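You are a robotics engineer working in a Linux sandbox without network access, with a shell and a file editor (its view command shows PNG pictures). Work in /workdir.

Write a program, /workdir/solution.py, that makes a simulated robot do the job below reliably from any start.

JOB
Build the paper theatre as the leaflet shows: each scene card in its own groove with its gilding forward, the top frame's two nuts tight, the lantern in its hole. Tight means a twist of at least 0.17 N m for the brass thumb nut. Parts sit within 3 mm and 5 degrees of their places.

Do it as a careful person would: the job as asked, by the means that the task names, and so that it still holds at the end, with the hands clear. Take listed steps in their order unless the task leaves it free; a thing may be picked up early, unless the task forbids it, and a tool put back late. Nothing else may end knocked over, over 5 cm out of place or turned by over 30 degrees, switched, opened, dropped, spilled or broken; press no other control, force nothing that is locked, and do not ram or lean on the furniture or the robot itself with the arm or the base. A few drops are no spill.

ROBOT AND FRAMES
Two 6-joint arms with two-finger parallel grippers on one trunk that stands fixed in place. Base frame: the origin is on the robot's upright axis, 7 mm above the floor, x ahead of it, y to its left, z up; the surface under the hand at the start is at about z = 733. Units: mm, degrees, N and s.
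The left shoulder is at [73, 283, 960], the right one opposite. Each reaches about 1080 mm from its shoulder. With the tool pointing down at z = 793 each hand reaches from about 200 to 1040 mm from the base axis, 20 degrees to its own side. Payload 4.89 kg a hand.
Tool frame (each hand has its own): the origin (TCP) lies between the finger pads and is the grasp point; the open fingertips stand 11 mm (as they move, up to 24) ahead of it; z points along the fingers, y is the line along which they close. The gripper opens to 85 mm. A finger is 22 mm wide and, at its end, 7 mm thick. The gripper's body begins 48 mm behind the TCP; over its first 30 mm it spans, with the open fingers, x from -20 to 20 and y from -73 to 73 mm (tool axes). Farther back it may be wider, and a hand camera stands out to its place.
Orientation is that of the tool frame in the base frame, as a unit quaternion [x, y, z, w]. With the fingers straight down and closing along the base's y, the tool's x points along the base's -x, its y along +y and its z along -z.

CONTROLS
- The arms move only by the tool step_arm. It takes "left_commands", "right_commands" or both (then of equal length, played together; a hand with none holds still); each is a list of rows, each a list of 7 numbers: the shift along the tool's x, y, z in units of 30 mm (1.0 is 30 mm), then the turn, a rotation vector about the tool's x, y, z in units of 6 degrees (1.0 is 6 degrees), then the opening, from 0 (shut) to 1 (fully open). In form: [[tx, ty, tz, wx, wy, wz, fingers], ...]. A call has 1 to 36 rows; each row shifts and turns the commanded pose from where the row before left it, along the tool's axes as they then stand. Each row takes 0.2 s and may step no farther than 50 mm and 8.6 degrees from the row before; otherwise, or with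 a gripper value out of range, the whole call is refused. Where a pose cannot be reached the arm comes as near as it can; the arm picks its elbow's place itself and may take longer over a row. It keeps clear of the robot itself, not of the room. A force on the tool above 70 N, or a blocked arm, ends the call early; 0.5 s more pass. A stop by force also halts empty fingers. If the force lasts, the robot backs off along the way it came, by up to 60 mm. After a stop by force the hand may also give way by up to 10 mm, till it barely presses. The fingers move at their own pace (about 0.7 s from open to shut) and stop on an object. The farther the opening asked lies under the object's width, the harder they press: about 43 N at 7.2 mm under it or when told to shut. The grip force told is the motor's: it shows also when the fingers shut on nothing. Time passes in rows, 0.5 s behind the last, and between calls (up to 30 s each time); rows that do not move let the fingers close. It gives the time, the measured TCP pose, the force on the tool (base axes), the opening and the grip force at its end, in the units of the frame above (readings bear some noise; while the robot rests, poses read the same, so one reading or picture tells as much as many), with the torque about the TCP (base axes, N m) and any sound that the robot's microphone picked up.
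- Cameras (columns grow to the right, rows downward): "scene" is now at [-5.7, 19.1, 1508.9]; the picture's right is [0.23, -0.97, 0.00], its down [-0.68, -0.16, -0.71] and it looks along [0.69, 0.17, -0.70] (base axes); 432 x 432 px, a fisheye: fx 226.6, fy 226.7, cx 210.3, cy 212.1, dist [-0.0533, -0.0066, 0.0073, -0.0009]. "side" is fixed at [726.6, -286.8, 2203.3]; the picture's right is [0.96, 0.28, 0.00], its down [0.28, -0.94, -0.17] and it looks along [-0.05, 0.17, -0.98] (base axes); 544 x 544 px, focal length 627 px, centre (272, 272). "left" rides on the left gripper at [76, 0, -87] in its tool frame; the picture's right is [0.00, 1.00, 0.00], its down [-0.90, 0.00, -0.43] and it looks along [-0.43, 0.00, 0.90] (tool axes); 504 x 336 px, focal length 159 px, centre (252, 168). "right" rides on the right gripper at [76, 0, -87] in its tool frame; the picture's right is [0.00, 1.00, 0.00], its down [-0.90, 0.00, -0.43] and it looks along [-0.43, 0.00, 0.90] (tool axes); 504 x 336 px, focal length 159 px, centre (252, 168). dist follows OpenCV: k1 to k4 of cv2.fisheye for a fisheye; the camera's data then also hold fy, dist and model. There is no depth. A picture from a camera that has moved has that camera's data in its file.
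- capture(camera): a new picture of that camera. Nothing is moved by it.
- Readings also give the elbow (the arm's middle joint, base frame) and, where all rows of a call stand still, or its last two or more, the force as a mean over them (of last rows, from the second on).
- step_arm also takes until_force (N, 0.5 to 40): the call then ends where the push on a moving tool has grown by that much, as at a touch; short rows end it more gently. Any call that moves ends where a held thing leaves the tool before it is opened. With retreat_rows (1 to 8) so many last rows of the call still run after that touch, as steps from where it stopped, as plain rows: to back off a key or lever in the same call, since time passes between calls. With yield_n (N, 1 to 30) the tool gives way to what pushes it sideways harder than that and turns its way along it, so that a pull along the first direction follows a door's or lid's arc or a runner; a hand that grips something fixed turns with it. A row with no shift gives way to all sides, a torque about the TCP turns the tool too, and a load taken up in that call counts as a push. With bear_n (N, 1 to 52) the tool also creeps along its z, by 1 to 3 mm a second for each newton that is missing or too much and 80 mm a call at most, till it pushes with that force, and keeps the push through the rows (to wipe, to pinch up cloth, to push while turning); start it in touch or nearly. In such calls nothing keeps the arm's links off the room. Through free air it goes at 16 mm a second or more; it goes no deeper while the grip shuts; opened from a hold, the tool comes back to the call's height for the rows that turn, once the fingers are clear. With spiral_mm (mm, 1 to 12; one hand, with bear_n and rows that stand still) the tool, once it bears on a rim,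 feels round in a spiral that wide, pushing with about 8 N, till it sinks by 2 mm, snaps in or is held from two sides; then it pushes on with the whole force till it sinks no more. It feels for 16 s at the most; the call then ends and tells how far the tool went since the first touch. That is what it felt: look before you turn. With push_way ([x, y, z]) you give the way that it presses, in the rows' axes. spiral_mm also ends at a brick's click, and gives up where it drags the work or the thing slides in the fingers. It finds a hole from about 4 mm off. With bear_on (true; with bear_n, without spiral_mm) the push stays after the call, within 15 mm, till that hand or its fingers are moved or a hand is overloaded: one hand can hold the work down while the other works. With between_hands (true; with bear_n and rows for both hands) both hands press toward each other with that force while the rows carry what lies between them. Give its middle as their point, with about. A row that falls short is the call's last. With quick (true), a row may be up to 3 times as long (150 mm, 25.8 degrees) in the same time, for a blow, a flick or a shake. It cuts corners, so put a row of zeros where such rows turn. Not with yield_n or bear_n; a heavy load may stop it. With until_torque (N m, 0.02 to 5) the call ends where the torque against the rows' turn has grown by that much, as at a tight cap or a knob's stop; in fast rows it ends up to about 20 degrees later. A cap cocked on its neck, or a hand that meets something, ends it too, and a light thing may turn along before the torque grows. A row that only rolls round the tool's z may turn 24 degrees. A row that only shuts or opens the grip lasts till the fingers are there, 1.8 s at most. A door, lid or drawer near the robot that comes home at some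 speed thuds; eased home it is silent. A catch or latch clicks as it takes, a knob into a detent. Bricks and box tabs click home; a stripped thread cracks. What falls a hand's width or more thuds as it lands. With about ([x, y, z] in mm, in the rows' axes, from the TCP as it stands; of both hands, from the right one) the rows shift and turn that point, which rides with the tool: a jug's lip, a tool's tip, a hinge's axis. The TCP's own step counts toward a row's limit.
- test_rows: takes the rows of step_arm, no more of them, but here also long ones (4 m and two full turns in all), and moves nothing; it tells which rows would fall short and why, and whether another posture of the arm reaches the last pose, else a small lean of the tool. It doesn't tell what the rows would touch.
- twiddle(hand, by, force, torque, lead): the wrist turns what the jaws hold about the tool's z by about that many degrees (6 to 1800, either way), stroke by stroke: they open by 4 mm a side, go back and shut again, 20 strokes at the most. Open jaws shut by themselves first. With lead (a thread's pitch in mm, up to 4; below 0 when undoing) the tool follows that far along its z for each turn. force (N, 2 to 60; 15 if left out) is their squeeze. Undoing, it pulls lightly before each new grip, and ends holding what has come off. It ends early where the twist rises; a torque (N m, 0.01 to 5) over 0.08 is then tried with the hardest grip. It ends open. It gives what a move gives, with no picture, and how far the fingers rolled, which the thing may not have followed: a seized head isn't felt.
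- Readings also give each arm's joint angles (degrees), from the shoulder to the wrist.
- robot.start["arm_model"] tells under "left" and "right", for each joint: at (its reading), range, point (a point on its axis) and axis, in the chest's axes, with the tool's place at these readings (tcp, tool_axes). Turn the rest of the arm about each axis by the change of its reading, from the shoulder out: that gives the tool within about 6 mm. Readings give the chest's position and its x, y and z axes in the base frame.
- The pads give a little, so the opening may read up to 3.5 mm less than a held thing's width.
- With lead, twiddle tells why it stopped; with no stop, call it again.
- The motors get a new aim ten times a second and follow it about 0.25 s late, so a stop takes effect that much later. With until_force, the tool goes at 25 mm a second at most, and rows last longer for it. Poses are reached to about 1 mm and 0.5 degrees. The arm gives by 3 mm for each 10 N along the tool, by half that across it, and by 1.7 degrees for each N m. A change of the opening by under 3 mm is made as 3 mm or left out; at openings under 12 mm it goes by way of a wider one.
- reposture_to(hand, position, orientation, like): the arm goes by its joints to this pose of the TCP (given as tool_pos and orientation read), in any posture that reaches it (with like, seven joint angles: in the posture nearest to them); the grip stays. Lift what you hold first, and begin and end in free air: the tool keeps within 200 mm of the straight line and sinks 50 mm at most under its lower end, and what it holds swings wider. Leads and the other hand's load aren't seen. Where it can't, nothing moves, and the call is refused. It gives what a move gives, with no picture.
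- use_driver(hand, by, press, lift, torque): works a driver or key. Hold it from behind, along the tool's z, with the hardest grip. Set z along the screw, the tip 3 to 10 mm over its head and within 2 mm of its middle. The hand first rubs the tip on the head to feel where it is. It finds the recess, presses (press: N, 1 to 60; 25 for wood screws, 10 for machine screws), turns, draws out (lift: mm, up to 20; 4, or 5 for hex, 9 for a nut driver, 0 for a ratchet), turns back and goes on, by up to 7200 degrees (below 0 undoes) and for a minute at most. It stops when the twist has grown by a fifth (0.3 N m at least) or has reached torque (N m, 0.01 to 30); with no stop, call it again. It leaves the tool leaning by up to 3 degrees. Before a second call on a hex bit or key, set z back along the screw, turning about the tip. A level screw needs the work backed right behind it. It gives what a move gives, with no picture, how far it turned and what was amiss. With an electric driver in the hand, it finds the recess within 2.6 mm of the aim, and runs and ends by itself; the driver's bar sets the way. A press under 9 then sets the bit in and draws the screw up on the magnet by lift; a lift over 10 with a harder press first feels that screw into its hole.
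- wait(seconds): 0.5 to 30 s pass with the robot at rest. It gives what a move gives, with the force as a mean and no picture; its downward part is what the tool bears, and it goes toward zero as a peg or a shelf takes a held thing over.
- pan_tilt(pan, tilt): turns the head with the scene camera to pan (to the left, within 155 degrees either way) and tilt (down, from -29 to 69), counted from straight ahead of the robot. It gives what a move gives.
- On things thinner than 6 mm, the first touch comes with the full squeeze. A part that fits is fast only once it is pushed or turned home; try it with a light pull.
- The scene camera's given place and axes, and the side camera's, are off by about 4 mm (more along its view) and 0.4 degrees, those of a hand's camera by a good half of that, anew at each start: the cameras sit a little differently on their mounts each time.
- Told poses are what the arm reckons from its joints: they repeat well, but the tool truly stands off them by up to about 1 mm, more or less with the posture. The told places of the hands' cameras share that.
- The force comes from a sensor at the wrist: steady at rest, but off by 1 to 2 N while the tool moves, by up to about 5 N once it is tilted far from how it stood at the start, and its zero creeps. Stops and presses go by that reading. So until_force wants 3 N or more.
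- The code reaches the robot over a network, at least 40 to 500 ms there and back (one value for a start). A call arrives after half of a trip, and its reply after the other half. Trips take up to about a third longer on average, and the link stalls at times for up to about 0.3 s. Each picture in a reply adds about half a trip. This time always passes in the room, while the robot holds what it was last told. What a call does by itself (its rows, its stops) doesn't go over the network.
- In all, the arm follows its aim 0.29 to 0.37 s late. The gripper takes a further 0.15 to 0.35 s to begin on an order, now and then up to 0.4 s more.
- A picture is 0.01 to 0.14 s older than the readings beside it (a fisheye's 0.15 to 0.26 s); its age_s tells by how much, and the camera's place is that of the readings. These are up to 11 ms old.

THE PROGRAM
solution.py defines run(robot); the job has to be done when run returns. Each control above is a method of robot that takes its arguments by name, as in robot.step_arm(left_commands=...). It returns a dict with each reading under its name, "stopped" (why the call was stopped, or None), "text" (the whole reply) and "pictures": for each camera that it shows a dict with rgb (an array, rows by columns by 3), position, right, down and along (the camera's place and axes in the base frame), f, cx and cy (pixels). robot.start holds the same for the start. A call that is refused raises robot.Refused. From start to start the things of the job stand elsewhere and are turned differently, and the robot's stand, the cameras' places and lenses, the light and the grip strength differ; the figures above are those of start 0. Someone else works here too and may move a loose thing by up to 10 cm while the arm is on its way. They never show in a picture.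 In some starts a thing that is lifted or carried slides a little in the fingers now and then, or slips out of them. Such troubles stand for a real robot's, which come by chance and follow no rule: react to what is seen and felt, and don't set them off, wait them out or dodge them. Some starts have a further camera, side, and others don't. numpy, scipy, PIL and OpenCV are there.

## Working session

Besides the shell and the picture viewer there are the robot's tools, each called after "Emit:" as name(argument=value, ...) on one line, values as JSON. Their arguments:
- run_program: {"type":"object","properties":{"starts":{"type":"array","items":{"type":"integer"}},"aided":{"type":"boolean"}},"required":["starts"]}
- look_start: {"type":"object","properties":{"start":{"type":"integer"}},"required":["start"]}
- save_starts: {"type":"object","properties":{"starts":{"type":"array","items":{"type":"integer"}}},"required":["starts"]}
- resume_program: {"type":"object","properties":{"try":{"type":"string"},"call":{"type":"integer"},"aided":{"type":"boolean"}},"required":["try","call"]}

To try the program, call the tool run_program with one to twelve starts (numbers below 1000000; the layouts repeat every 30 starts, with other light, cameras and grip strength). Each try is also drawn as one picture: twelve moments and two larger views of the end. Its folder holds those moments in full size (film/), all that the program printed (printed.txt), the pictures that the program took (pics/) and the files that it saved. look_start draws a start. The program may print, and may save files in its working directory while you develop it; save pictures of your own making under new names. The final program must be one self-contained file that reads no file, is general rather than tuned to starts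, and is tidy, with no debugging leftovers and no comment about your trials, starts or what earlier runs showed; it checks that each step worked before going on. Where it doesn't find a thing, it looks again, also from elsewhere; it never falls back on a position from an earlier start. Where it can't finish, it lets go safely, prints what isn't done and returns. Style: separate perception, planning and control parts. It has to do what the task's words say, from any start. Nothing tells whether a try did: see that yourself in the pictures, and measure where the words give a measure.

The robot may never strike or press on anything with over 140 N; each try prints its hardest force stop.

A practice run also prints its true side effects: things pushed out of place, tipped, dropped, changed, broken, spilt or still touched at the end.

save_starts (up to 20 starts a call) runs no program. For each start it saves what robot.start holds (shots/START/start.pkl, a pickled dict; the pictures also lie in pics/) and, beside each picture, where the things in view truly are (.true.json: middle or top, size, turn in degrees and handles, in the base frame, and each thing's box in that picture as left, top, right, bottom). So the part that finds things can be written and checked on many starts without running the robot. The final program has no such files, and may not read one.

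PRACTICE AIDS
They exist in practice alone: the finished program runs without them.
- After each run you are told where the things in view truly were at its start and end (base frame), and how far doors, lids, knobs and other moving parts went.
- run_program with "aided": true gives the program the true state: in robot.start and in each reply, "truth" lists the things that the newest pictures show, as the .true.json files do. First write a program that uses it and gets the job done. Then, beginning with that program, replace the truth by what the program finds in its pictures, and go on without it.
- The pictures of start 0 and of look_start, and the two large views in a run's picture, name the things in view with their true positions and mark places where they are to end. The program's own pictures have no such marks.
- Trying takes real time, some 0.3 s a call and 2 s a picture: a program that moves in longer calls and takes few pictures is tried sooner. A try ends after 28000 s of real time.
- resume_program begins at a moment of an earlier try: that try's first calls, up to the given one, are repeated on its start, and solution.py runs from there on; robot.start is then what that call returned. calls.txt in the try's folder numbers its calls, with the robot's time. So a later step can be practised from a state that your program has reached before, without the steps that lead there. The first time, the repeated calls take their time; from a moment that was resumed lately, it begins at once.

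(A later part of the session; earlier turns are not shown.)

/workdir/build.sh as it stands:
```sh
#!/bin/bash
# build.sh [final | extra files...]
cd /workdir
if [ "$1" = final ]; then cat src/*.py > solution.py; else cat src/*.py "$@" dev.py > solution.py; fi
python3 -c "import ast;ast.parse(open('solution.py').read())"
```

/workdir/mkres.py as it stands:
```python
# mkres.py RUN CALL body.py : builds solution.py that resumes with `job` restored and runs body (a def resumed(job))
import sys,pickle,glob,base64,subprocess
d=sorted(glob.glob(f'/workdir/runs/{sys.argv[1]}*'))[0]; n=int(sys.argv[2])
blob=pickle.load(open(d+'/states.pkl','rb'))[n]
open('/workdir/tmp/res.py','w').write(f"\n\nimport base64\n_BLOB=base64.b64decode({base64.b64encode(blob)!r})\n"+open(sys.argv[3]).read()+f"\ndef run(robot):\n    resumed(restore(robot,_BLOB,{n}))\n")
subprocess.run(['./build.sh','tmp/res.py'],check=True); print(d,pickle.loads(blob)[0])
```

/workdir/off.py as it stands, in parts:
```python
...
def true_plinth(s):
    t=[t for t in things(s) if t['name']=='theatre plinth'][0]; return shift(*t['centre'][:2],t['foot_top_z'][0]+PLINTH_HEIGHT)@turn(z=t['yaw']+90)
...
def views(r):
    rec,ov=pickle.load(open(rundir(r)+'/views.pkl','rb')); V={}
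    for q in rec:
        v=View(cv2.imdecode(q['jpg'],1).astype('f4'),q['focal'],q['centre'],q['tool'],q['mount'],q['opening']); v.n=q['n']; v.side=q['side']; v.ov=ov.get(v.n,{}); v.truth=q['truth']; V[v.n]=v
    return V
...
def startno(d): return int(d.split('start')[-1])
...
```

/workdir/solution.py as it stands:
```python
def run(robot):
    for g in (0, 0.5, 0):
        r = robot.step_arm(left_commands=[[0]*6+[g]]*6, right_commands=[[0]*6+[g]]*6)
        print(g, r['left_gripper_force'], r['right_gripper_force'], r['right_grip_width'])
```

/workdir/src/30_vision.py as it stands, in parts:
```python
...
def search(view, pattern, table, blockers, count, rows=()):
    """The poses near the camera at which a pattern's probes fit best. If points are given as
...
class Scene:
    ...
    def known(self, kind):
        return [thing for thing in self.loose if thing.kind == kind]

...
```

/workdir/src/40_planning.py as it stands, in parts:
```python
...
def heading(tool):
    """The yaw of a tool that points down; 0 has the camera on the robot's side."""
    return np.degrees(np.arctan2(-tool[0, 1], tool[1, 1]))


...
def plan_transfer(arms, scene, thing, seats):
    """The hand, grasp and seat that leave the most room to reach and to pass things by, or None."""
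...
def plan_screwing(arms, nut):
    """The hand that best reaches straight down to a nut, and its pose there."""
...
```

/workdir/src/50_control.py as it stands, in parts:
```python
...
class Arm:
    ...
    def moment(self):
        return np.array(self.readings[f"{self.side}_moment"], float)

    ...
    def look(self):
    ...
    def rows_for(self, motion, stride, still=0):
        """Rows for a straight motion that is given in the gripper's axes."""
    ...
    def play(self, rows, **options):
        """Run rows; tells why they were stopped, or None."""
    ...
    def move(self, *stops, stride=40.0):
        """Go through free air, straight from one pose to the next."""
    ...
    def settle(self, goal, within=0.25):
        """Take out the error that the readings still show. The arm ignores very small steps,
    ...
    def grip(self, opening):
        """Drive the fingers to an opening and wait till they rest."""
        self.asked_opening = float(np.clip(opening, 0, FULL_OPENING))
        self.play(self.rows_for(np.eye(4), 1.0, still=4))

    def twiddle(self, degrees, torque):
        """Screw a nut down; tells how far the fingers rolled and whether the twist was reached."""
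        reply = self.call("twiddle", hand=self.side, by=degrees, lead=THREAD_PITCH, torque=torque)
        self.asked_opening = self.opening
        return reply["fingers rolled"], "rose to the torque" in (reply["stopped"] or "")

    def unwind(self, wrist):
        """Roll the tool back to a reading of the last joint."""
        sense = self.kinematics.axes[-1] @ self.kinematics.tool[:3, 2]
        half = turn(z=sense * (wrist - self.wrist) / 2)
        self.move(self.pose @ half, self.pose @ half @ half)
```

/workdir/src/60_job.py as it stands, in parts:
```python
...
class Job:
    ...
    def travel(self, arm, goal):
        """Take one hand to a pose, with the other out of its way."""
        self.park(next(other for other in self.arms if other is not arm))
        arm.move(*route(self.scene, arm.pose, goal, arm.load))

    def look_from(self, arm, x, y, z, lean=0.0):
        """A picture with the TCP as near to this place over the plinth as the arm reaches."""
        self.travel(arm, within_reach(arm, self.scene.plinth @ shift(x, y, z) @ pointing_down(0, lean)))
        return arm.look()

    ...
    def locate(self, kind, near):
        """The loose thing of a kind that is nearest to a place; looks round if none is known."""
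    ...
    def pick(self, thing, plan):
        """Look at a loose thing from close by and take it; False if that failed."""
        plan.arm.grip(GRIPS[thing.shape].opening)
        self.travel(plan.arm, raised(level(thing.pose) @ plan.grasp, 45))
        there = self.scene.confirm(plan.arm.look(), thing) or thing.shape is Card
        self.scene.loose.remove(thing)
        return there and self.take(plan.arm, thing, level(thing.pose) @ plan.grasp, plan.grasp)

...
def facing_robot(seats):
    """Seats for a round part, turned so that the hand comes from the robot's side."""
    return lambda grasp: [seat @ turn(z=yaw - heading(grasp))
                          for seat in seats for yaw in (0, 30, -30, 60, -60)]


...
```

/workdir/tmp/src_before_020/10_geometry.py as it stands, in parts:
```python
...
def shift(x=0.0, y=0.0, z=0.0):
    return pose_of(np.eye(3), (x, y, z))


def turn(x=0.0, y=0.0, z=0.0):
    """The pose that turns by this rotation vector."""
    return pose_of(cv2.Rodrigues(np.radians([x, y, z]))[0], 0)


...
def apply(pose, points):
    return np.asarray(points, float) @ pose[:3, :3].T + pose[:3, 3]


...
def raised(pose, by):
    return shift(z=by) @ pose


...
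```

Emit:
run_program(starts=[14,13,1], aided=true)

```text
start 14: the program ran to its end; ended at 8 s after 3 calls; force stops 0; side effects: none; picture: runs/023_start14/film.png
truly, at the start (base frame, mm): grooved wall middle [797.0, 3.0, 787.0], turned 174.0 degrees; grooved wall middle [707.0, -460.0, 787.0], turned 174.0 degrees; sky scene card middle [658.0, -455.0, 782.0], turned -96.0 degrees; hill scene card middle [709.0, 12.0, 782.0], turned -96.0 degrees; town scene card middle [630.0, 21.0, 782.0], turned -96.0 degrees; forest scene card middle [620.0, -451.0, 782.0], turned -96.0 degrees; fence scene card middle [748.0, 8.0, 782.0], turned -96.0 degrees; curtain scene card middle [581.0, -447.0, 782.0], turned -96.0 degrees; arch scene card middle [668.0, 17.0, 782.0], turned -96.0 degrees; top frame middle [917.0, -533.0, 738.0], turned -105.0 degrees; toy street lantern middle [637.0, -573.0, 772.0], turned -96.0 degrees; brass thumb nut middle [891.0, 58.0, 741.0], turned 117.0 degrees; brass thumb nut middle [580.0, -197.0, 741.0], turned 99.0 degrees; theatre plinth middle [734.0, -227.0, 798.0], turned -96.0 degrees
truly, at the end (base frame, mm): grooved wall middle [797.0, 3.0, 787.0], turned 174.0 degrees; grooved wall middle [707.0, -460.0, 787.0], turned 174.0 degrees; sky scene card middle [658.0, -455.0, 782.0], turned -96.0 degrees; hill scene card middle [709.0, 12.0, 782.0], turned -96.0 degrees; town scene card middle [630.0, 21.0, 782.0], turned -96.0 degrees; forest scene card middle [620.0, -451.0, 782.0], turned -96.0 degrees; fence scene card middle [748.0, 8.0, 782.0], turned -96.0 degrees; curtain scene card middle [581.0, -447.0, 782.0], turned -96.0 degrees; arch scene card middle [668.0, 17.0, 782.0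], turned -96.0 degrees; top frame middle [917.0, -533.0, 738.0], turned -105.0 degrees; toy street lantern middle [637.0, -573.0, 772.0], turned -96.0 degrees; brass thumb nut middle [891.0, 58.0, 741.0], turned 117.0 degrees; brass thumb nut middle [580.0, -197.0, 741.0], turned 99.0 degrees; theatre plinth middle [734.0, -227.0, 798.0], turned -96.0 degrees
0 17.7 11.2 0.0
0.5 0.1 0.0 43.2
0 16.7 15.4 0.0

start 13: the program ran to its end; ended at 8 s after 3 calls; force stops 0; side effects: none; picture: runs/023_start13/film.png
truly, at the start (base frame, mm): grooved wall middle [640.0, 177.0, 799.0], turned 179.0 degrees; grooved wall middle [595.0, -292.0, 799.0], turned 179.0 degrees; sky scene card middle [546.0, -292.0, 794.0], turned -91.0 degrees; hill scene card middle [552.0, 178.0, 794.0], turned -91.0 degrees; town scene card middle [472.0, 179.0, 794.0], turned -91.0 degrees; forest scene card middle [507.0, -291.0, 794.0], turned -91.0 degrees; fence scene card middle [591.0, 178.0, 794.0], turned -91.0 degrees; curtain scene card middle [468.0, -291.0, 794.0], turned -91.0 degrees; arch scene card middle [511.0, 179.0, 794.0], turned -91.0 degrees; top frame middle [775.0, -304.0, 750.0], turned -82.0 degrees; toy street lantern middle [536.0, -412.0, 784.0], turned -91.0 degrees; brass thumb nut middle [701.0, 413.0, 753.0], turned 76.0 degrees; brass thumb nut middle [468.0, -2.0, 753.0], turned 171.0 degrees; theatre plinth middle [600.0, -57.0, 810.0], turned -91.0 degrees
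truly, at the end (base frame, mm): grooved wall middle [640.0, 177.0, 799.0], turned 179.0 degrees; grooved wall middle [595.0, -292.0, 799.0], turned 179.0 degrees; sky scene card middle [546.0, -292.0, 794.0], turned -91.0 degrees; hill scene card middle [552.0, 178.0, 794.0], turned -91.0 degrees; town scene card middle [472.0, 179.0, 794.0], turned -91.0 degrees; forest scene card middle [507.0, -291.0, 794.0], turned -91.0 degrees; fence scene card middle [591.0, 178.0, 794.0], turned -91.0 degrees; curtain scene card middle [468.0, -291.0, 794.0], turned -91.0 degrees; arch scene card middle [511.0, 179.0, 794.0], turned -91.0 degrees; top frame middle [775.0, -304.0, 750.0], turned -82.0 degrees; toy street lantern middle [536.0, -412.0, 784.0], turned -91.0 degrees; brass thumb nut middle [701.0, 413.0, 753.0], turned 76.0 degrees; brass thumb nut middle [468.0, -2.0, 753.0], turned 171.0 degrees; theatre plinth middle [600.0, -57.0, 810.0], turned -91.0 degrees
0 16.7 17.2 0.0
0.5 0.0 0.1 43.1
0 17.6 16.9 0.0

start 1: the program ran to its end; ended at 9 s after 3 calls; force stops 0; side effects: none; picture: runs/023_start1/film.png
truly, at the start (base frame, mm): grooved wall middle [729.0, 329.0, 784.0], turned -176.0 degrees; grooved wall middle [722.0, -142.0, 784.0], turned -176.0 degrees; sky scene card middle [673.0, -146.0, 779.0], turned -86.0 degrees; hill scene card middle [641.0, 323.0, 779.0], turned -86.0 degrees; town scene card middle [561.0, 318.0, 779.0], turned -86.0 degrees; forest scene card middle [634.0, -148.0, 779.0], turned -86.0 degrees; fence scene card middle [680.0, 326.0, 779.0], turned -86.0 degrees; curtain scene card middle [595.0, -151.0, 779.0], turned -86.0 degrees; arch scene card middle [600.0, 320.0, 779.0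], turned -86.0 degrees; top frame middle [829.0, -150.0, 736.0], turned -86.0 degrees; toy street lantern middle [673.0, -266.0, 770.0], turned -86.0 degrees; brass thumb nut middle [616.0, 447.0, 738.0], turned -164.0 degrees; brass thumb nut middle [530.0, 419.0, 738.0], turned 72.0 degrees; theatre plinth middle [707.0, 92.0, 795.0], turned -86.0 degrees
truly, at the end (base frame, mm): grooved wall middle [729.0, 329.0, 784.0], turned -176.0 degrees; grooved wall middle [722.0, -142.0, 784.0], turned -176.0 degrees; sky scene card middle [673.0, -146.0, 779.0], turned -86.0 degrees; hill scene card middle [641.0, 323.0, 779.0], turned -86.0 degrees; town scene card middle [561.0, 318.0, 779.0], turned -86.0 degrees; forest scene card middle [634.0, -148.0, 779.0], turned -86.0 degrees; fence scene card middle [680.0, 326.0, 779.0], turned -86.0 degrees; curtain scene card middle [595.0, -151.0, 779.0], turned -86.0 degrees; arch scene card middle [600.0, 320.0, 779.0], turned -86.0 degrees; top frame middle [829.0, -150.0, 736.0], turned -86.0 degrees; toy street lantern middle [673.0, -266.0, 770.0], turned -86.0 degrees; brass thumb nut middle [616.0, 447.0, 738.0], turned -164.0 degrees; brass thumb nut middle [530.0, 419.0, 738.0], turned 72.0 degrees; theatre plinth middle [707.0, 92.0, 795.0], turned -86.0 degrees
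0 26.5 28.4 0.0
0.5 0.2 0.1 42.7
0 24.9 26.9 0.0
```

```bash
cd /workdir && ls exp; for r in 013 014 015 016; do echo == $r; grep -c . runs/${r}*/log.txt; done; grep -v "   fit" runs/015_start1/log.txt | sed -E 's/ p=\[[^]]*\]//' | cut -c1-170 | head -70
```

```text
chk.py
e1.py
e2.py
e3.py
e4.py
nut1.py
nut2.py
nut3.py
nut4.py
tq.py
== 013
38
== 014
124
== 015
137
== 016
48
PLAN left 4.04 -0.0
#342 t=705.2 left step_arm n=5  w=42.0 F=[-1.6  0.2 -1.2] M=[-0.02 -0.22 -0.01]  
#343 t=710.0 right step_arm n=20  w=27.1 F=[ 0.4  0.3 -0.3] M=[-0.03  0.06  0.01]  
#344 t=713.8 left step_arm n=14  w=42.0 F=[-1.3 -0.8 -0.4] M=[ 0.13 -0.18  0.02]  
#346 t=715.4 left step_arm n=2  w=42.0 F=[-1.7  0.1  0. ] M=[ 0.01 -0.24  0.03]  
#347 t=717.1 left step_arm n=4  w=42.0 F=[-1.5 -0.1 -0.4] M=[ 0.05 -0.2   0.02]  
#348 t=718.8 left step_arm n=4  w=42.0 F=[-1.6  0.1 -0.6] M=[ 0.   -0.2   0.03]  
#349 t=720.5 left step_arm n=4  w=42.0 F=[-2.1 -0.3  0.1] M=[ 0.06 -0.29  0.01]  
#350 t=722.2 left step_arm n=4  w=42.0 F=[-1.3  0.1 -0.1] M=[ 0.03 -0.16  0.  ]  
#351 t=723.9 left step_arm n=4  w=42.0 F=[-1.8  0.4 -0.4] M=[-0.03 -0.24  0.01]  
#352 t=725.6 left step_arm n=4  w=42.0 F=[-1.6 -0.8 -0.3] M=[ 0.15 -0.22  0.01]  
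#353 t=728.1 left step_arm n=8 {'until_force': 5} w=42.0 F=[-1.3  0.1 -0.5] M=[ 0.02 -0.17  0.02]  
#354 t=730.6 left step_arm n=5  w=24.5 F=[-1.5  0.3 -0.3] M=[ 0.04 -0.21  0.03]  
#355 t=732.9 left step_arm n=7  w=24.5 F=[-1.8 -0.5 -1.2] M=[ 0.09 -0.25  0.01]  
#356 t=736.5 left step_arm n=14  w=24.5 F=[-2.   0.1 -0.8] M=[ 0.03 -0.27  0.01]  
#358 t=738.9 left step_arm n=5  w=24.5 F=[-1.1 -0.4 -1.1] M=[ 0.07 -0.13  0.01]  
seat height 872.99
#360 t=741.0 left step_arm n=4  w=24.5 F=[-2.   0.3 -0.8] M=[-0.02 -0.28  0.01]  
#361 t=742.7 left step_arm n=4  w=24.5 F=[-1.9 -0.5 -1.3] M=[ 0.09 -0.27  0.01]  
#362 t=744.4 left step_arm n=4  w=24.5 F=[-1.8 -0.7 -1.1] M=[ 0.12 -0.24  0.02]  
#363 t=746.1 left step_arm n=4  w=24.5 F=[-1.7  0.2 -1.1] M=[ 0.   -0.24  0.02]  
#364 t=747.8 left step_arm n=4  w=24.5 F=[-2.3  0.9 -0.6] M=[-0.11 -0.3   0.02]  
#365 t=749.5 left step_arm n=4  w=24.5 F=[-1.1  0.  -1.2] M=[ 0.01 -0.14  0.01]  
#366 t=751.6 left step_arm n=15 {'until_force': 4} w=24.5 F=[-1.2  0.  -1.5] M=[ 0.03 -0.15  0.01] stopped in row 7 (left hand): TOUCH 
above 13.71
#367 t=753.5 left step_arm n=5 {'bear_n': 5, 'push_way': [-0.006145791953635393, 0.0037763299956072895, 0.999973983948096]} w=24.5 F=[-4.   0.3  7.1] M=[ 0.11 -0.13  0.02
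above 7.41
#369 t=806.4 left twiddle n=0 {'hand': 'left', 'by': 720, 'lead': 1.0, 'torque': 0.25} w=37.7 F=[-2.4  0.1 -0.7] M=[ 0.01 -0.34  0.02]  fingers rolled: 720.0 | strokes: 6
above 6.51 4.42
#371 t=860.6 left twiddle n=0 {'hand': 'left', 'by': 720, 'lead': 1.0, 'torque': 0.25} w=37.7 F=[-1.5  0.3 -1.3] M=[-0.03 -0.19  0.04]  fingers rolled: 720.0 | strokes: 6
above 5.71 4.43
#373 t=890.9 left twiddle n=0 {'hand': 'left', 'by': 360, 'lead': 1.0, 'torque': 0.25} w=37.7 F=[-2.5  0.2 -1.6] M=[-0.02 -0.34  0.03]  fingers rolled: 360.0 | strokes: 4
above 5.31 4.32
#375 t=892.5 left step_arm n=2  w=37.7 F=[-1.6  0.  -1.6] M=[ 0.04 -0.22  0.01]  
#376 t=893.8 left step_arm n=2  w=37.7 F=[-1.   0.5 -1. ] M=[-0.03 -0.14  0.  ]  
PLAN left -40.96 -0.0
#377 t=897.3 left step_arm n=5  w=42.5 F=[-1.2  0.6 -1. ] M=[-0.04 -0.15  0.  ]  
#378 t=901.0 left step_arm n=14  w=42.5 F=[-2.1 -0.3 -0.4] M=[ 0.08 -0.28  0.04]  
#380 t=902.6 left step_arm n=2  w=42.5 F=[-2.1  0.2 -1.3] M=[-0.01 -0.28  0.01]  
#381 t=904.3 left step_arm n=4  w=42.5 F=[-1.6  0.6 -0.6] M=[-0.06 -0.22  0.01]  
#382 t=906.0 left step_arm n=4  w=42.5 F=[-1.3 -0.7 -0.9] M=[ 0.14 -0.18  0.02]  
#383 t=907.7 left step_arm n=4  w=42.5 F=[-1.6 -0.1 -1. ] M=[ 0.06 -0.23  0.02]  
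#384 t=909.4 left step_arm n=4  w=42.5 F=[-1.7  0.8  0.2] M=[-0.11 -0.23  0.03]  
#385 t=911.1 left step_arm n=4  w=42.5 F=[-1.3  0.2 -0.8] M=[-0.01 -0.16  0.01]  
#386 t=912.8 left step_arm n=4  w=42.5 F=[-2.4  0.3 -0.7] M=[-0.02 -0.31  0.03]  
#387 t=915.3 left step_arm n=8 {'until_force': 5} w=42.5 F=[-1.4 -0.7 -0.9] M=[ 0.14 -0.17  0.01]  
#388 t=917.8 left step_arm n=5  w=24.7 F=[-1.5 -0.7 -0.7] M=[ 0.11 -0.18  0.02]  
#389 t=919.9 left step_arm n=6  w=24.7 F=[-1.9 -0.5 -0.9] M=[ 0.08 -0.26  0.01]  
#390 t=924.5 left step_arm n=18  w=24.7 F=[-2.1 -0.1 -1. ] M=[ 0.03 -0.27  0.02]  
#392 t=926.9 left step_arm n=5  w=24.7 F=[-1.4  0.7 -1.8] M=[-0.1  -0.17  0.03]  
seat height 873.5
#394 t=929.0 left step_arm n=4  w=24.7 F=[-1.3  0.  -1.4] M=[ 0.02 -0.17  0.01]  
#395 t=930.7 left step_arm n=4  w=24.7 F=[-1.9  0.2 -0.8] M=[ 0.   -0.25  0.  ]  
#396 t=932.4 left step_arm n=4  w=24.7 F=[-1.6  0.4 -1.7] M=[-0.05 -0.22  0.03]  
#397 t=934.1 left step_arm n=4  w=24.7 F=[-1.1 -0.4 -1.2] M=[ 0.06 -0.17  0.03]  
#398 t=935.8 left step_arm n=4  w=24.7 F=[-2.3  0.  -1.3] M=[ 0.03 -0.32  0.02]  
#399 t=937.5 left step_arm n=4  w=24.7 F=[-0.9 -0.1 -1.1] M=[ 0.02 -0.11  0.02]  
#400 t=939.7 left step_arm n=15 {'until_force': 4} w=24.7 F=[-2.2  0.3 -1.5] M=[-0.03 -0.29  0.01] stopped in row 8 (left hand): TOUCH 
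above 12.9
#401 t=941.6 left step_arm n=5 {'bear_n': 5, 'push_way': [-0.006070206653210675, 0.0017832357823972006, 0.9999799861303882]} w=24.7 F=[-3.5  1.7  6.5] M=[-0.14 -0.13  0.0
above 6.8
#403 t=986.2 left twiddle n=0 {'hand': 'left', 'by': 720, 'lead': 1.0, 'torque': 0.25} w=37.7 F=[-1.8 -0.4 -1. ] M=[ 0.08 -0.24  0.01]  fingers rolled: 720.0 | strokes: 5
above 6.1 -175.81
#405 t=1038.8 left twiddle n=0 {'hand': 'left', 'by': 720, 'lead': 1.0, 'torque': 0.25} w=37.2 F=[-0.6 -0.2 -1.2] M=[ 0.05 -0.08  0.01]  fingers rolled: 720.0 | strokes: 
above 5.0 -176.15
#407 t=1092.0 left twiddle n=0 {'hand': 'left', 'by': 720, 'lead': 1.0, 'torque': 0.25} w=37.2 F=[-2.1 -0.3 -0.7] M=[ 0.07 -0.29  0.01]  fingers rolled: 720.0 | strokes: 
above 4.5 -175.92
#409 t=1116.0 left twiddle n=0 {'hand': 'left', 'by': 720, 'lead': 1.0, 'torque': 0.25} w=36.5 F=[-1.7  0.  -0.6] M=[ 0.04 -0.22  0.  ] the twist at the wrist rose to the
above 5.0 25.13
#411 t=1117.7 left step_arm n=2  w=36.5 F=[-0.9 -0.5 -2.3] M=[ 0.11 -0.11  0.  ]  
```

```bash
cd /workdir && cat exp/nut4.py; grep -v "   fit" runs/016_start1/log.txt | sed -E 's/ p=\[[^]]*\]//; s/ F=\[[^]]*\]//' | cut -c1-200 | tail -32
```

```text
def resumed(job):
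    scene = job.scene; arm = job.arms[1]; arm.asked_opening = 38
    log(arm.kinematics.limits.tolist(), arm.kinematics.axes[-1], arm.kinematics.tool[:3, 2])
    grasp = next(GRIPS[Nut].poses())[0]
    for side, yaw in ((1, 0), (-1, -41)):
        goal = scene.plinth @ shift(16, 88 * side, 111) @ turn(z=yaw - heading(grasp)) @ grasp
        job.travel(arm, raised(goal, 30)); arm.settle(raised(goal, 1))
        for T in (0.2, 0.25, 0.3, 0.3, 0.4, 0.5, 0.7):
            r = arm.call('twiddle', hand=arm.side, by=90, lead=1.0, torque=T)
            log('twi', heading(arm.pose), r['left_joint angles']); arm.look()
        arm.move(raised(arm.pose, 30)); arm.move(raised(goal, 30))
#357 t=1348.4 left twiddle n=0 {'hand': 'left', 'by': 90, 'lead': 1.0, 'torque': 0.4} w=37.7 M=[-0.1  -0.17  0.01]  fingers rolled: 90.0 | strokes: 2
twi -127.74 [9.0, 35.1, 0.0, 84.1, 119.3, 90.1, -118.8]
#359 t=1365.5 left twiddle n=0 {'hand': 'left', 'by': 90, 'lead': 1.0, 'torque': 0.5} w=37.7 M=[ 0.   -0.32  0.02]  fingers rolled: 90.0 | strokes: 2
twi -157.21 [8.9, 35.0, 0.0, 84.3, 119.6, 90.0, -148.3]
#361 t=1389.5 left twiddle n=0 {'hand': 'left', 'by': 90, 'lead': 1.0, 'torque': 0.7} w=37.7 M=[ 0.04 -0.35  0.02]  fingers rolled: 90.0 | strokes: 2
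twi -126.82 [9.0, 35.0, 0.0, 84.2, 119.5, 90.0, -117.7]
#363 t=1391.1 left step_arm n=2  w=37.7 M=[-0.04 -0.27  0.01]  
#364 t=1395.6 left step_arm n=18  w=37.7 M=[ 0.05 -0.15  0.01]  
#365 t=1398.1 left step_arm n=8  w=37.7 M=[-0.07 -0.13  0.01]  
#366 t=1400.0 left step_arm n=5  w=37.2 M=[ 0.05 -0.32  0.03]  
#367 t=1401.7 left step_arm n=4  w=37.2 M=[ 0.04 -0.22  0.02]  
#368 t=1403.4 left step_arm n=4  w=37.2 M=[ 0.09 -0.28  0.04]  
#369 t=1405.1 left step_arm n=4  w=37.2 M=[ 0.   -0.27  0.02]  
#370 t=1406.8 left step_arm n=4  w=37.2 M=[ 0.12 -0.36  0.01]  
#371 t=1408.5 left step_arm n=4  w=37.2 M=[ 0.02 -0.23  0.  ]  
#372 t=1421.4 left twiddle n=0 {'hand': 'left', 'by': 90, 'lead': 1.0, 'torque': 0.2} w=37.7 M=[-0.14 -0.25  0.01] the twist at the wrist rose to the torque asked for fingers rolled: 0.0 | strokes: 2
twi -36.89 [21.9, 46.5, 0.0, 63.8, 110.5, 89.8, -15.0]
#374 t=1434.3 left twiddle n=0 {'hand': 'left', 'by': 90, 'lead': 1.0, 'torque': 0.25} w=36.7 M=[ 0.01 -0.24  0.01] the twist at the wrist rose to the torque asked for fingers rolled: 0.0 | strokes: 2
twi -40.44 [21.9, 46.5, 0.0, 63.7, 110.4, 89.8, -18.4]
#376 t=1447.5 left twiddle n=0 {'hand': 'left', 'by': 90, 'lead': 1.0, 'torque': 0.3} w=37.7 M=[ 0.01 -0.2   0.01] the twist at the wrist rose to the torque asked for fingers rolled: 0.0 | strokes: 2
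twi -41.89 [21.9, 46.5, 0.0, 63.7, 110.4, 89.8, -20.0]
#378 t=1460.6 left twiddle n=0 {'hand': 'left', 'by': 90, 'lead': 1.0, 'torque': 0.3} w=37.7 M=[ 0.05 -0.2   0.01] the twist at the wrist rose to the torque asked for fingers rolled: 0.0 | strokes: 2
twi -43.23 [21.9, 46.5, 0.0, 63.7, 110.4, 89.8, -21.2]
#380 t=1471.3 left twiddle n=0 {'hand': 'left', 'by': 90, 'lead': 1.0, 'torque': 0.4} w=37.7 M=[-0.01 -0.18  0.02]  fingers rolled: 90.0 | strokes: 2
twi -133.13 [22.0, 46.4, 0.0, 64.1, 110.8, 89.9, -111.1]
#382 t=1487.9 left twiddle n=0 {'hand': 'left', 'by': 90, 'lead': 1.0, 'torque': 0.5} w=37.7 M=[ 0.04 -0.16  0.02]  fingers rolled: 90.0 | strokes: 2
twi -162.67 [21.9, 46.5, 0.0, 63.7, 110.3, 89.8, -140.7]
#384 t=1512.4 left twiddle n=0 {'hand': 'left', 'by': 90, 'lead': 1.0, 'torque': 0.7} w=37.7 M=[-0.01 -0.19  0.01]  fingers rolled: 90.0 | strokes: 2
twi -132.0 [21.9, 46.4, 0.0, 64.0, 110.5, 89.7, -110.1]
#386 t=1514.1 left step_arm n=2  w=37.7 M=[-0.08 -0.21  0.01]  
#387 t=1517.5 left step_arm n=13  w=37.7 M=[-0.04 -0.25 -0.01]  
cpu 0.31
```

```bash
cd /workdir && cat > exp/tq.py <<'EOF'
def resumed(job):
    scene = job.scene; nut = [p for p in scene.built if p.shape is Nut][1]; nut.pose[2, 3] = 111
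    for a in job.arms: a.asked_opening = min(a.opening, 85)
    arm, pose = plan_screwing(job.arms, scene.plinth @ nut.pose)
    arm.grip(38); job.travel(arm, raised(pose, 35)); arm.settle(raised(pose, 15)); arm.move(pose, stride=5)
    def yaw():
        arm.look(); T = _REC[-1]['truth']; T = T['things'] if isinstance(T, dict) else T
        return min((t for t in T if 'nut' in t['name']), key=lambda t: norm(t['centre'] - arm.pose[:3, 3]))['yaw']
    m0 = arm.moment[2]
    print('start', arm.wrist, m0, yaw())
    arm.grip(0); print('grip', arm.opening, arm.readings[arm.side + '_gripper_force'], arm.force)
    for step, n in ((-3, 16), (3, 22)):
        out = []
        for k in range(n):
            arm.play(arm.rows_for(turn(z=step), 1.0)); m = arm.moment[2] - m0; out.append(f'{heading(arm.pose):.0f}/{yaw():.0f}:{m:.2f}')
        print(*out)
EOF
python3 mkres.py 021_start10 423 exp/tq.py
```

```text
/workdir/runs/021_start10 ('fit_lantern',)
```

Emit:
resume_program(try="021_start10", call=423, aided=true)

```text
start 10: the program ran to its end; ended at 1350 s after 87 calls; force stops 0; side effects: pt nut0 is still touched; picture: runs/024_start10/film.png
truly, at the start (base frame, mm): grooved wall middle [730.0, 274.0, 783.0], turned -179.0 degrees; grooved wall middle [698.0, -197.0, 783.0], turned -179.0 degrees; sky scene card middle [649.0, -197.0, 778.0], turned -89.0 degrees; hill scene card middle [642.0, 273.0, 778.0], turned -89.0 degrees; town scene card middle [562.0, 271.0, 778.0], turned -89.0 degrees; forest scene card middle [610.0, -198.0, 778.0], turned -89.0 degrees; fence scene card middle [681.0, 273.0, 778.0], turned -89.0 degrees; curtain scene card middle [571.0, -199.0, 778.0], turned -89.0 degrees; arch scene card middle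 [601.0, 272.0, 778.0], turned -89.0 degrees; top frame middle [839.0, -238.0, 735.0], turned -98.0 degrees; toy street lantern middle [642.0, -318.0, 769.0], turned -89.0 degrees; brass thumb nut middle [679.0, 490.0, 737.0], turned -120.0 degrees; brass thumb nut middle [823.0, 287.0, 737.0], turned 25.0 degrees; theatre plinth middle [696.0, 38.0, 794.0], turned -89.0 degrees
truly, at the end (base frame, mm): grooved wall middle [712.0, 108.0, 788.0], turned -89.0 degrees; grooved wall middle [714.0, -31.0, 788.0], turned 91.0 degrees; sky scene card middle [761.0, 39.0, 791.0], turned -89.0 degrees; hill scene card middle [745.0, 39.0, 791.0], turned -89.0 degrees; town scene card middle [729.0, 39.0, 791.0], turned -89.0 degrees; forest scene card middle [713.0, 38.0, 791.0], turned -89.0 degrees; fence scene card middle [697.0, 38.0, 791.0], turned -89.0 degrees; curtain scene card middle [681.0, 38.0, 791.0], turned -89.0 degrees; arch scene card middle [665.0, 37.0, 791.0], turned -89.0 degrees; top frame middle [713.0, 38.0, 841.0], turned -90.0 degrees; toy street lantern middle [642.0, -318.0, 769.0], turned -89.0 degrees; brass thumb nut middle [712.0, 126.0, 852.0], turned -162.0 degrees; brass thumb nut middle [713.0, -50.0, 852.0], turned 5.0 degrees; theatre plinth middle [697.0, 38.0, 794.0], turned -89.0 degrees; leaflet middle [1049.0, 20.0, 863.0], turned -83.0 degrees
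start 58.3 0.02 -164.0
grip 24.8 33.6 [-0.2 -0.6  0.5]
48/-164:-0.20 50/-164:-0.23 54/-163:-0.26 56/-163:-0.26 60/-163:-0.20 63/-163:-0.16 66/-162:-0.16 69/-162:-0.11 72/-162:-0.11 75/-162:-0.15 78/-162:-0.25 81/-162:-0.25 84/-161:-0.20 87/-161:-0.20 90/-161:-0.15 93/-161:-0.16
91/-161:0.24 87/-161:0.21 85/-161:0.17 82/-161:0.14 78/-161:0.16 76/-161:0.23 73/-161:0.29 70/-161:0.29 66/-161:0.23 64/-161:0.18 60/-161:0.14 58/-161:0.11 54/-161:0.09 51/-161:0.16 49/-162:0.21 45/-162:0.23 42/-162:0.21 39/-162:0.16 36/-162:0.15 34/-162:0.14 30/-162:0.22 28/-162:0.23
```

```bash
cd /workdir && cat > exp/tq.py <<'EOF'
def resumed(job):
    scene = job.scene; nut = [p for p in scene.built if p.shape is Nut][0]; nut.pose[2, 3] = 111
    for a in job.arms: a.asked_opening = min(a.opening, 85)
    arm, pose = plan_screwing(job.arms, scene.plinth @ nut.pose)
    arm.grip(38); job.travel(arm, raised(pose, 35)); arm.settle(raised(pose, 15)); arm.move(pose, stride=5)
    def yaw():
        arm.look(); T = _REC[-1]['truth']; T = T['things'] if isinstance(T, dict) else T
        return min((t for t in T if 'nut' in t['name']), key=lambda t: norm(t['centre'] - arm.pose[:3, 3]))['yaw']
    m0 = arm.moment[2]; w = arm.wrist
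    print('start', arm.wrist, m0, yaw())
    print(arm.twiddle(290, 0.1), yaw()); arm.unwind(w)
    arm.grip(0); print('grip', arm.opening, arm.readings[arm.side + '_gripper_force'], arm.force)
    for step, n in ((3, 30),):
        out = []
        for k in range(n):
            arm.play(arm.rows_for(turn(z=step), 1.0)); m = arm.moment[2] - m0; out.append(f'{heading(arm.pose):.0f}/{yaw():.0f}:{m:.2f}')
        print(*out)
    for speed in (2, 2, 8, 8, 24, 24, 0.5, 0.5):
        arm.grip(38); arm.unwind(w); arm.grip(0)
        n = min(36, int(96 / speed))
        r = arm.play([[0, 0, 0, 0, 0, speed / 6, 0]] * n, until_torque=0.19); print(speed, str(r)[:30], round(arm.wrist - w), round(arm.moment[2] - m0, 2), yaw())
    arm.grip(38)
EOF
python3 mkres.py 021_start14 359 exp/tq.py
```

```text
/workdir/runs/021_start14 ('tighten_nuts',)
```

Emit:
resume_program(try="021_start14", call=385, aided=true)

```text
start 14: the program ran to its end; ended at 1254 s after 115 calls; force stops 0; side effects: none; picture: runs/025_start14/film.png
truly, at the start (base frame, mm): grooved wall middle [797.0, 3.0, 787.0], turned 174.0 degrees; grooved wall middle [707.0, -460.0, 787.0], turned 174.0 degrees; sky scene card middle [658.0, -455.0, 782.0], turned -96.0 degrees; hill scene card middle [709.0, 12.0, 782.0], turned -96.0 degrees; town scene card middle [630.0, 21.0, 782.0], turned -96.0 degrees; forest scene card middle [620.0, -451.0, 782.0], turned -96.0 degrees; fence scene card middle [748.0, 8.0, 782.0], turned -96.0 degrees; curtain scene card middle [581.0, -447.0, 782.0], turned -96.0 degrees; arch scene card middle [668.0, 17.0, 782.0], turned -96.0 degrees; top frame middle [917.0, -533.0, 738.0], turned -105.0 degrees; toy street lantern middle [637.0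, -573.0, 772.0], turned -96.0 degrees; brass thumb nut middle [891.0, 58.0, 741.0], turned 117.0 degrees; brass thumb nut middle [580.0, -197.0, 741.0], turned 99.0 degrees; theatre plinth middle [734.0, -227.0, 798.0], turned -96.0 degrees
truly, at the end (base frame, mm): grooved wall middle [758.0, -160.0, 792.0], turned -96.0 degrees; grooved wall middle [743.0, -298.0, 792.0], turned 84.0 degrees; sky scene card middle [797.0, -235.0, 795.0], turned -96.0 degrees; hill scene card middle [781.0, -233.0, 795.0], turned -96.0 degrees; town scene card middle [766.0, -231.0, 795.0], turned -96.0 degrees; forest scene card middle [750.0, -229.0, 795.0], turned -96.0 degrees; fence scene card middle [734.0, -226.0, 795.0], turned -96.0 degrees; curtain scene card middle [718.0, -225.0, 795.0], turned -96.0 degrees; arch scene card middle [702.0, -223.0, 795.0], turned -96.0 degrees; top frame middle [750.0, -228.0, 844.0], turned -96.0 degrees; toy street lantern middle [637.0, -573.0, 772.0], turned -96.0 degrees; brass thumb nut middle [759.0, -141.0, 856.0], turned 77.0 degrees; brass thumb nut middle [740.0, -316.0, 856.0], turned 93.0 degrees; theatre plinth middle [734.0, -227.0, 798.0], turned -96.0 degrees; leaflet middle [1066.0, -176.0, 866.0], turned -82.0 degrees
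start -2.8 0.04 103.0
(290.0, False) 173.0
grip 24.8 21.6 [0.3 1.6 0.1]
-2/170:0.03 -6/167:0.01 -9/164:0.03 -12/161:0.03 -14/158:0.07 -18/155:0.01 -21/152:0.05 -24/149:0.06 -27/146:0.05 -30/143:0.07 -33/140:0.06 -36/137:0.04 -39/134:0.03 -42/131:0.05 -45/128:0.07 -48/125:0.07 -50/122:0.08 -54/119:0.04 -57/116:0.11 -59/113:0.12 -63/110:0.10 -65/107:0.12 -68/104:0.12 -71/102:0.09 -74/99:0.11 -77/96:0.14 -80/93:0.12 -83/90:0.12 -86/87:0.16 -89/87:0.13
2 stopped in row 21 (right hand) 40 -0.07 86.0
2 None 72 0.07 84.0
8 stopped in row 2 (right hand): 1 -0.04 83.0
8 None 96 0.17 79.0
24 stopped in row 2 (right hand): 7 -0.16 96.0
24 stopped in row 3 (right hand): 23 -0.17 98.0
0.5 stopped in row 23 (right hand) 11 -0.05 95.0
0.5 stopped in row 29 (right hand) 13 -0.04 93.0
```

```bash
cd /workdir && cat > t7.py <<'EOF'
from off import *
import sys,re
for d in sorted(sum((glob.glob(f'runs/{a}*') for a in sys.argv[1:]),[])):
    L=open(d+'/log.txt').read(); m=re.search(r"STATE (\d+) \('tighten",L)
    if not m: continue
    V=views(os.path.basename(d)); n0=int(m[1]); P=true_plinth(startno(d)); seq={1:[],-1:[]}
    for n,v in V.items():
        if n<n0 or not v.truth: continue
        for t in (v.truth['things'] if isinstance(v.truth,dict) else v.truth):
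            if 'nut' in t['name']:
                s=int(np.sign(apply(inv(P),t['centre'])[1]))
                if not seq[s] or seq[s][-1]!=t['yaw']: seq[s].append(t['yaw'])
    tw=[l for l in L.split('\n') if 'twiddle' in l and '0.28' in l]
    print(d[5:], 'strong',sum('rose' in l for l in tw),'/',len(tw), {s:[int((q[0]-y+90)%360-90) for y in q[1:]] for s,q in seq.items()})
EOF
python3 t7.py 017 018 020 021
```

```text
017_start4 strong 0 / 0 {1: [], -1: []}
018_start5 strong 4 / 4 {1: [1, 41], -1: [27, 31]}
018_start6 strong 2 / 4 {1: [40], -1: [2, 30, 40]}
018_start8 strong 4 / 4 {1: [43], -1: [3, 52, 59]}
020_start7 strong 4 / 4 {1: [39, 38], -1: [-2, 24, 25]}
020_start9 strong 0 / 6 {1: [40], -1: [-2, 34, 47, 48]}
021_start10 strong 1 / 5 {1: [43, 44], -1: [-5, 19]}
021_start12 strong 0 / 8 {1: [38, 37, 38], -1: [-1, 23, 39, 41]}
021_start13 strong 0 / 8 {1: [37, 38, 37, 38], -1: [3, 25, 27, 33]}
021_start14 strong 0 / 8 {1: [42, 43], -1: [-4, 17, 16, 17, 26]}
021_start15 strong 0 / 4 {1: [42], -1: [-2, 11]}
021_start16 strong 4 / 4 {1: [42], -1: [-1, 6]}
```

```bash
cd /workdir && cat > exp/drop.py <<'EOF'
def resumed(job):
    scene = job.scene
    seats = facing_robot([shift(*LANTERN_HOLE, LANTERN_HEIGHT - LANTERN_PEG)])
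    near = scene.known('lantern')[0].pose[:3, 3]
    for h in (12, 20, 30, 40, 50):
        GRIPS[Lantern].lift = h
        thing = job.locate('lantern', near); plan = plan_transfer(job.arms, scene, thing, seats); arm = plan.arm
        job.pick(thing, plan); arm.hold = None; arm.grip(19); arm.move(raised(arm.pose, 40)); arm.grip(85)
        x, y = apply(inv(scene.plinth), near)[:2]
        job.look_from(arm, x, y, 150); T = _REC[-1]['truth']; T = T['things'] if isinstance(T, dict) else T
        t = [t for t in T if 'lantern' in t['name']]; print(h, t)
        if not t or t[0]['tilt'] > 20:
            for p in ((x - 20, y, 190), (x + 20, y + 30, 160), (x + 40, y - 20, 110), (x + 30, y - 20, 70)): job.look_from(arm, *p)
            break
EOF
python3 mkres.py 021_start10 423 exp/drop.py
```

```text
/workdir/runs/021_start10 ('fit_lantern',)
```

Emit:
resume_program(try="021_start10", call=423, aided=true)

```text
start 10: the program ran to its end; ended at 1462 s after 105 calls; force stops 0; side effects: none; picture: runs/026_start10/film.png
truly, at the start (base frame, mm): grooved wall middle [730.0, 274.0, 783.0], turned -179.0 degrees; grooved wall middle [698.0, -197.0, 783.0], turned -179.0 degrees; sky scene card middle [649.0, -197.0, 778.0], turned -89.0 degrees; hill scene card middle [642.0, 273.0, 778.0], turned -89.0 degrees; town scene card middle [562.0, 271.0, 778.0], turned -89.0 degrees; forest scene card middle [610.0, -198.0, 778.0], turned -89.0 degrees; fence scene card middle [681.0, 273.0, 778.0], turned -89.0 degrees; curtain scene card middle [571.0, -199.0, 778.0], turned -89.0 degrees; arch scene card middle [601.0, 272.0, 778.0], turned -89.0 degrees; top frame middle [839.0, -238.0, 735.0], turned -98.0 degrees; toy street lantern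 middle [642.0, -318.0, 769.0], turned -89.0 degrees; brass thumb nut middle [679.0, 490.0, 737.0], turned -120.0 degrees; brass thumb nut middle [823.0, 287.0, 737.0], turned 25.0 degrees; theatre plinth middle [696.0, 38.0, 794.0], turned -89.0 degrees
truly, at the end (base frame, mm): grooved wall middle [712.0, 107.0, 788.0], turned -89.0 degrees; grooved wall middle [714.0, -31.0, 788.0], turned 91.0 degrees; sky scene card middle [761.0, 39.0, 791.0], turned -89.0 degrees; hill scene card middle [745.0, 39.0, 791.0], turned -89.0 degrees; town scene card middle [729.0, 39.0, 791.0], turned -89.0 degrees; forest scene card middle [713.0, 38.0, 791.0], turned -89.0 degrees; fence scene card middle [697.0, 38.0, 791.0], turned -89.0 degrees; curtain scene card middle [681.0, 38.0, 791.0], turned -89.0 degrees; arch scene card middle [665.0, 37.0, 791.0], turned -89.0 degrees; top frame middle [713.0, 38.0, 841.0], turned -90.0 degrees; toy street lantern middle [642.0, -267.0, 750.0], turned -172.0 degrees; brass thumb nut middle [712.0, 126.0, 852.0], turned -164.0 degrees; brass thumb nut middle [714.0, -50.0, 852.0], turned 5.0 degrees; theatre plinth middle [697.0, 38.0, 794.0], turned -89.0 degrees
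12 [{'name': 'toy street lantern', 'centre': [642.0, -317.0, 769.0], 'size': [15.0, 15.0, 67.0], 'yaw': -118.0, 'tilt': 0, 'foot_top_z': [735.0, 802.0]}]
20 [{'name': 'toy street lantern', 'centre': [642.0, -317.0, 769.0], 'size': [15.0, 15.0, 67.0], 'yaw': -101.0, 'tilt': 0, 'foot_top_z': [735.0, 802.0]}]
30 [{'name': 'toy street lantern', 'centre': [642.0, -317.0, 769.0], 'size': [15.0, 15.0, 67.0], 'yaw': -115.0, 'tilt': 0, 'foot_top_z': [735.0, 802.0]}]
40 [{'name': 'toy street lantern', 'centre': [642.0, -318.0, 769.0], 'size': [15.0, 15.0, 67.0], 'yaw': -126.0, 'tilt': 0, 'foot_top_z': [735.0, 802.0]}]
50 [{'name': 'toy street lantern', 'centre': [642.0, -267.0, 750.0], 'size': [15.0, 15.0, 67.0], 'yaw': -172.0, 'tilt': 62, 'foot_top_z': [726.0, 774.0]}]
```

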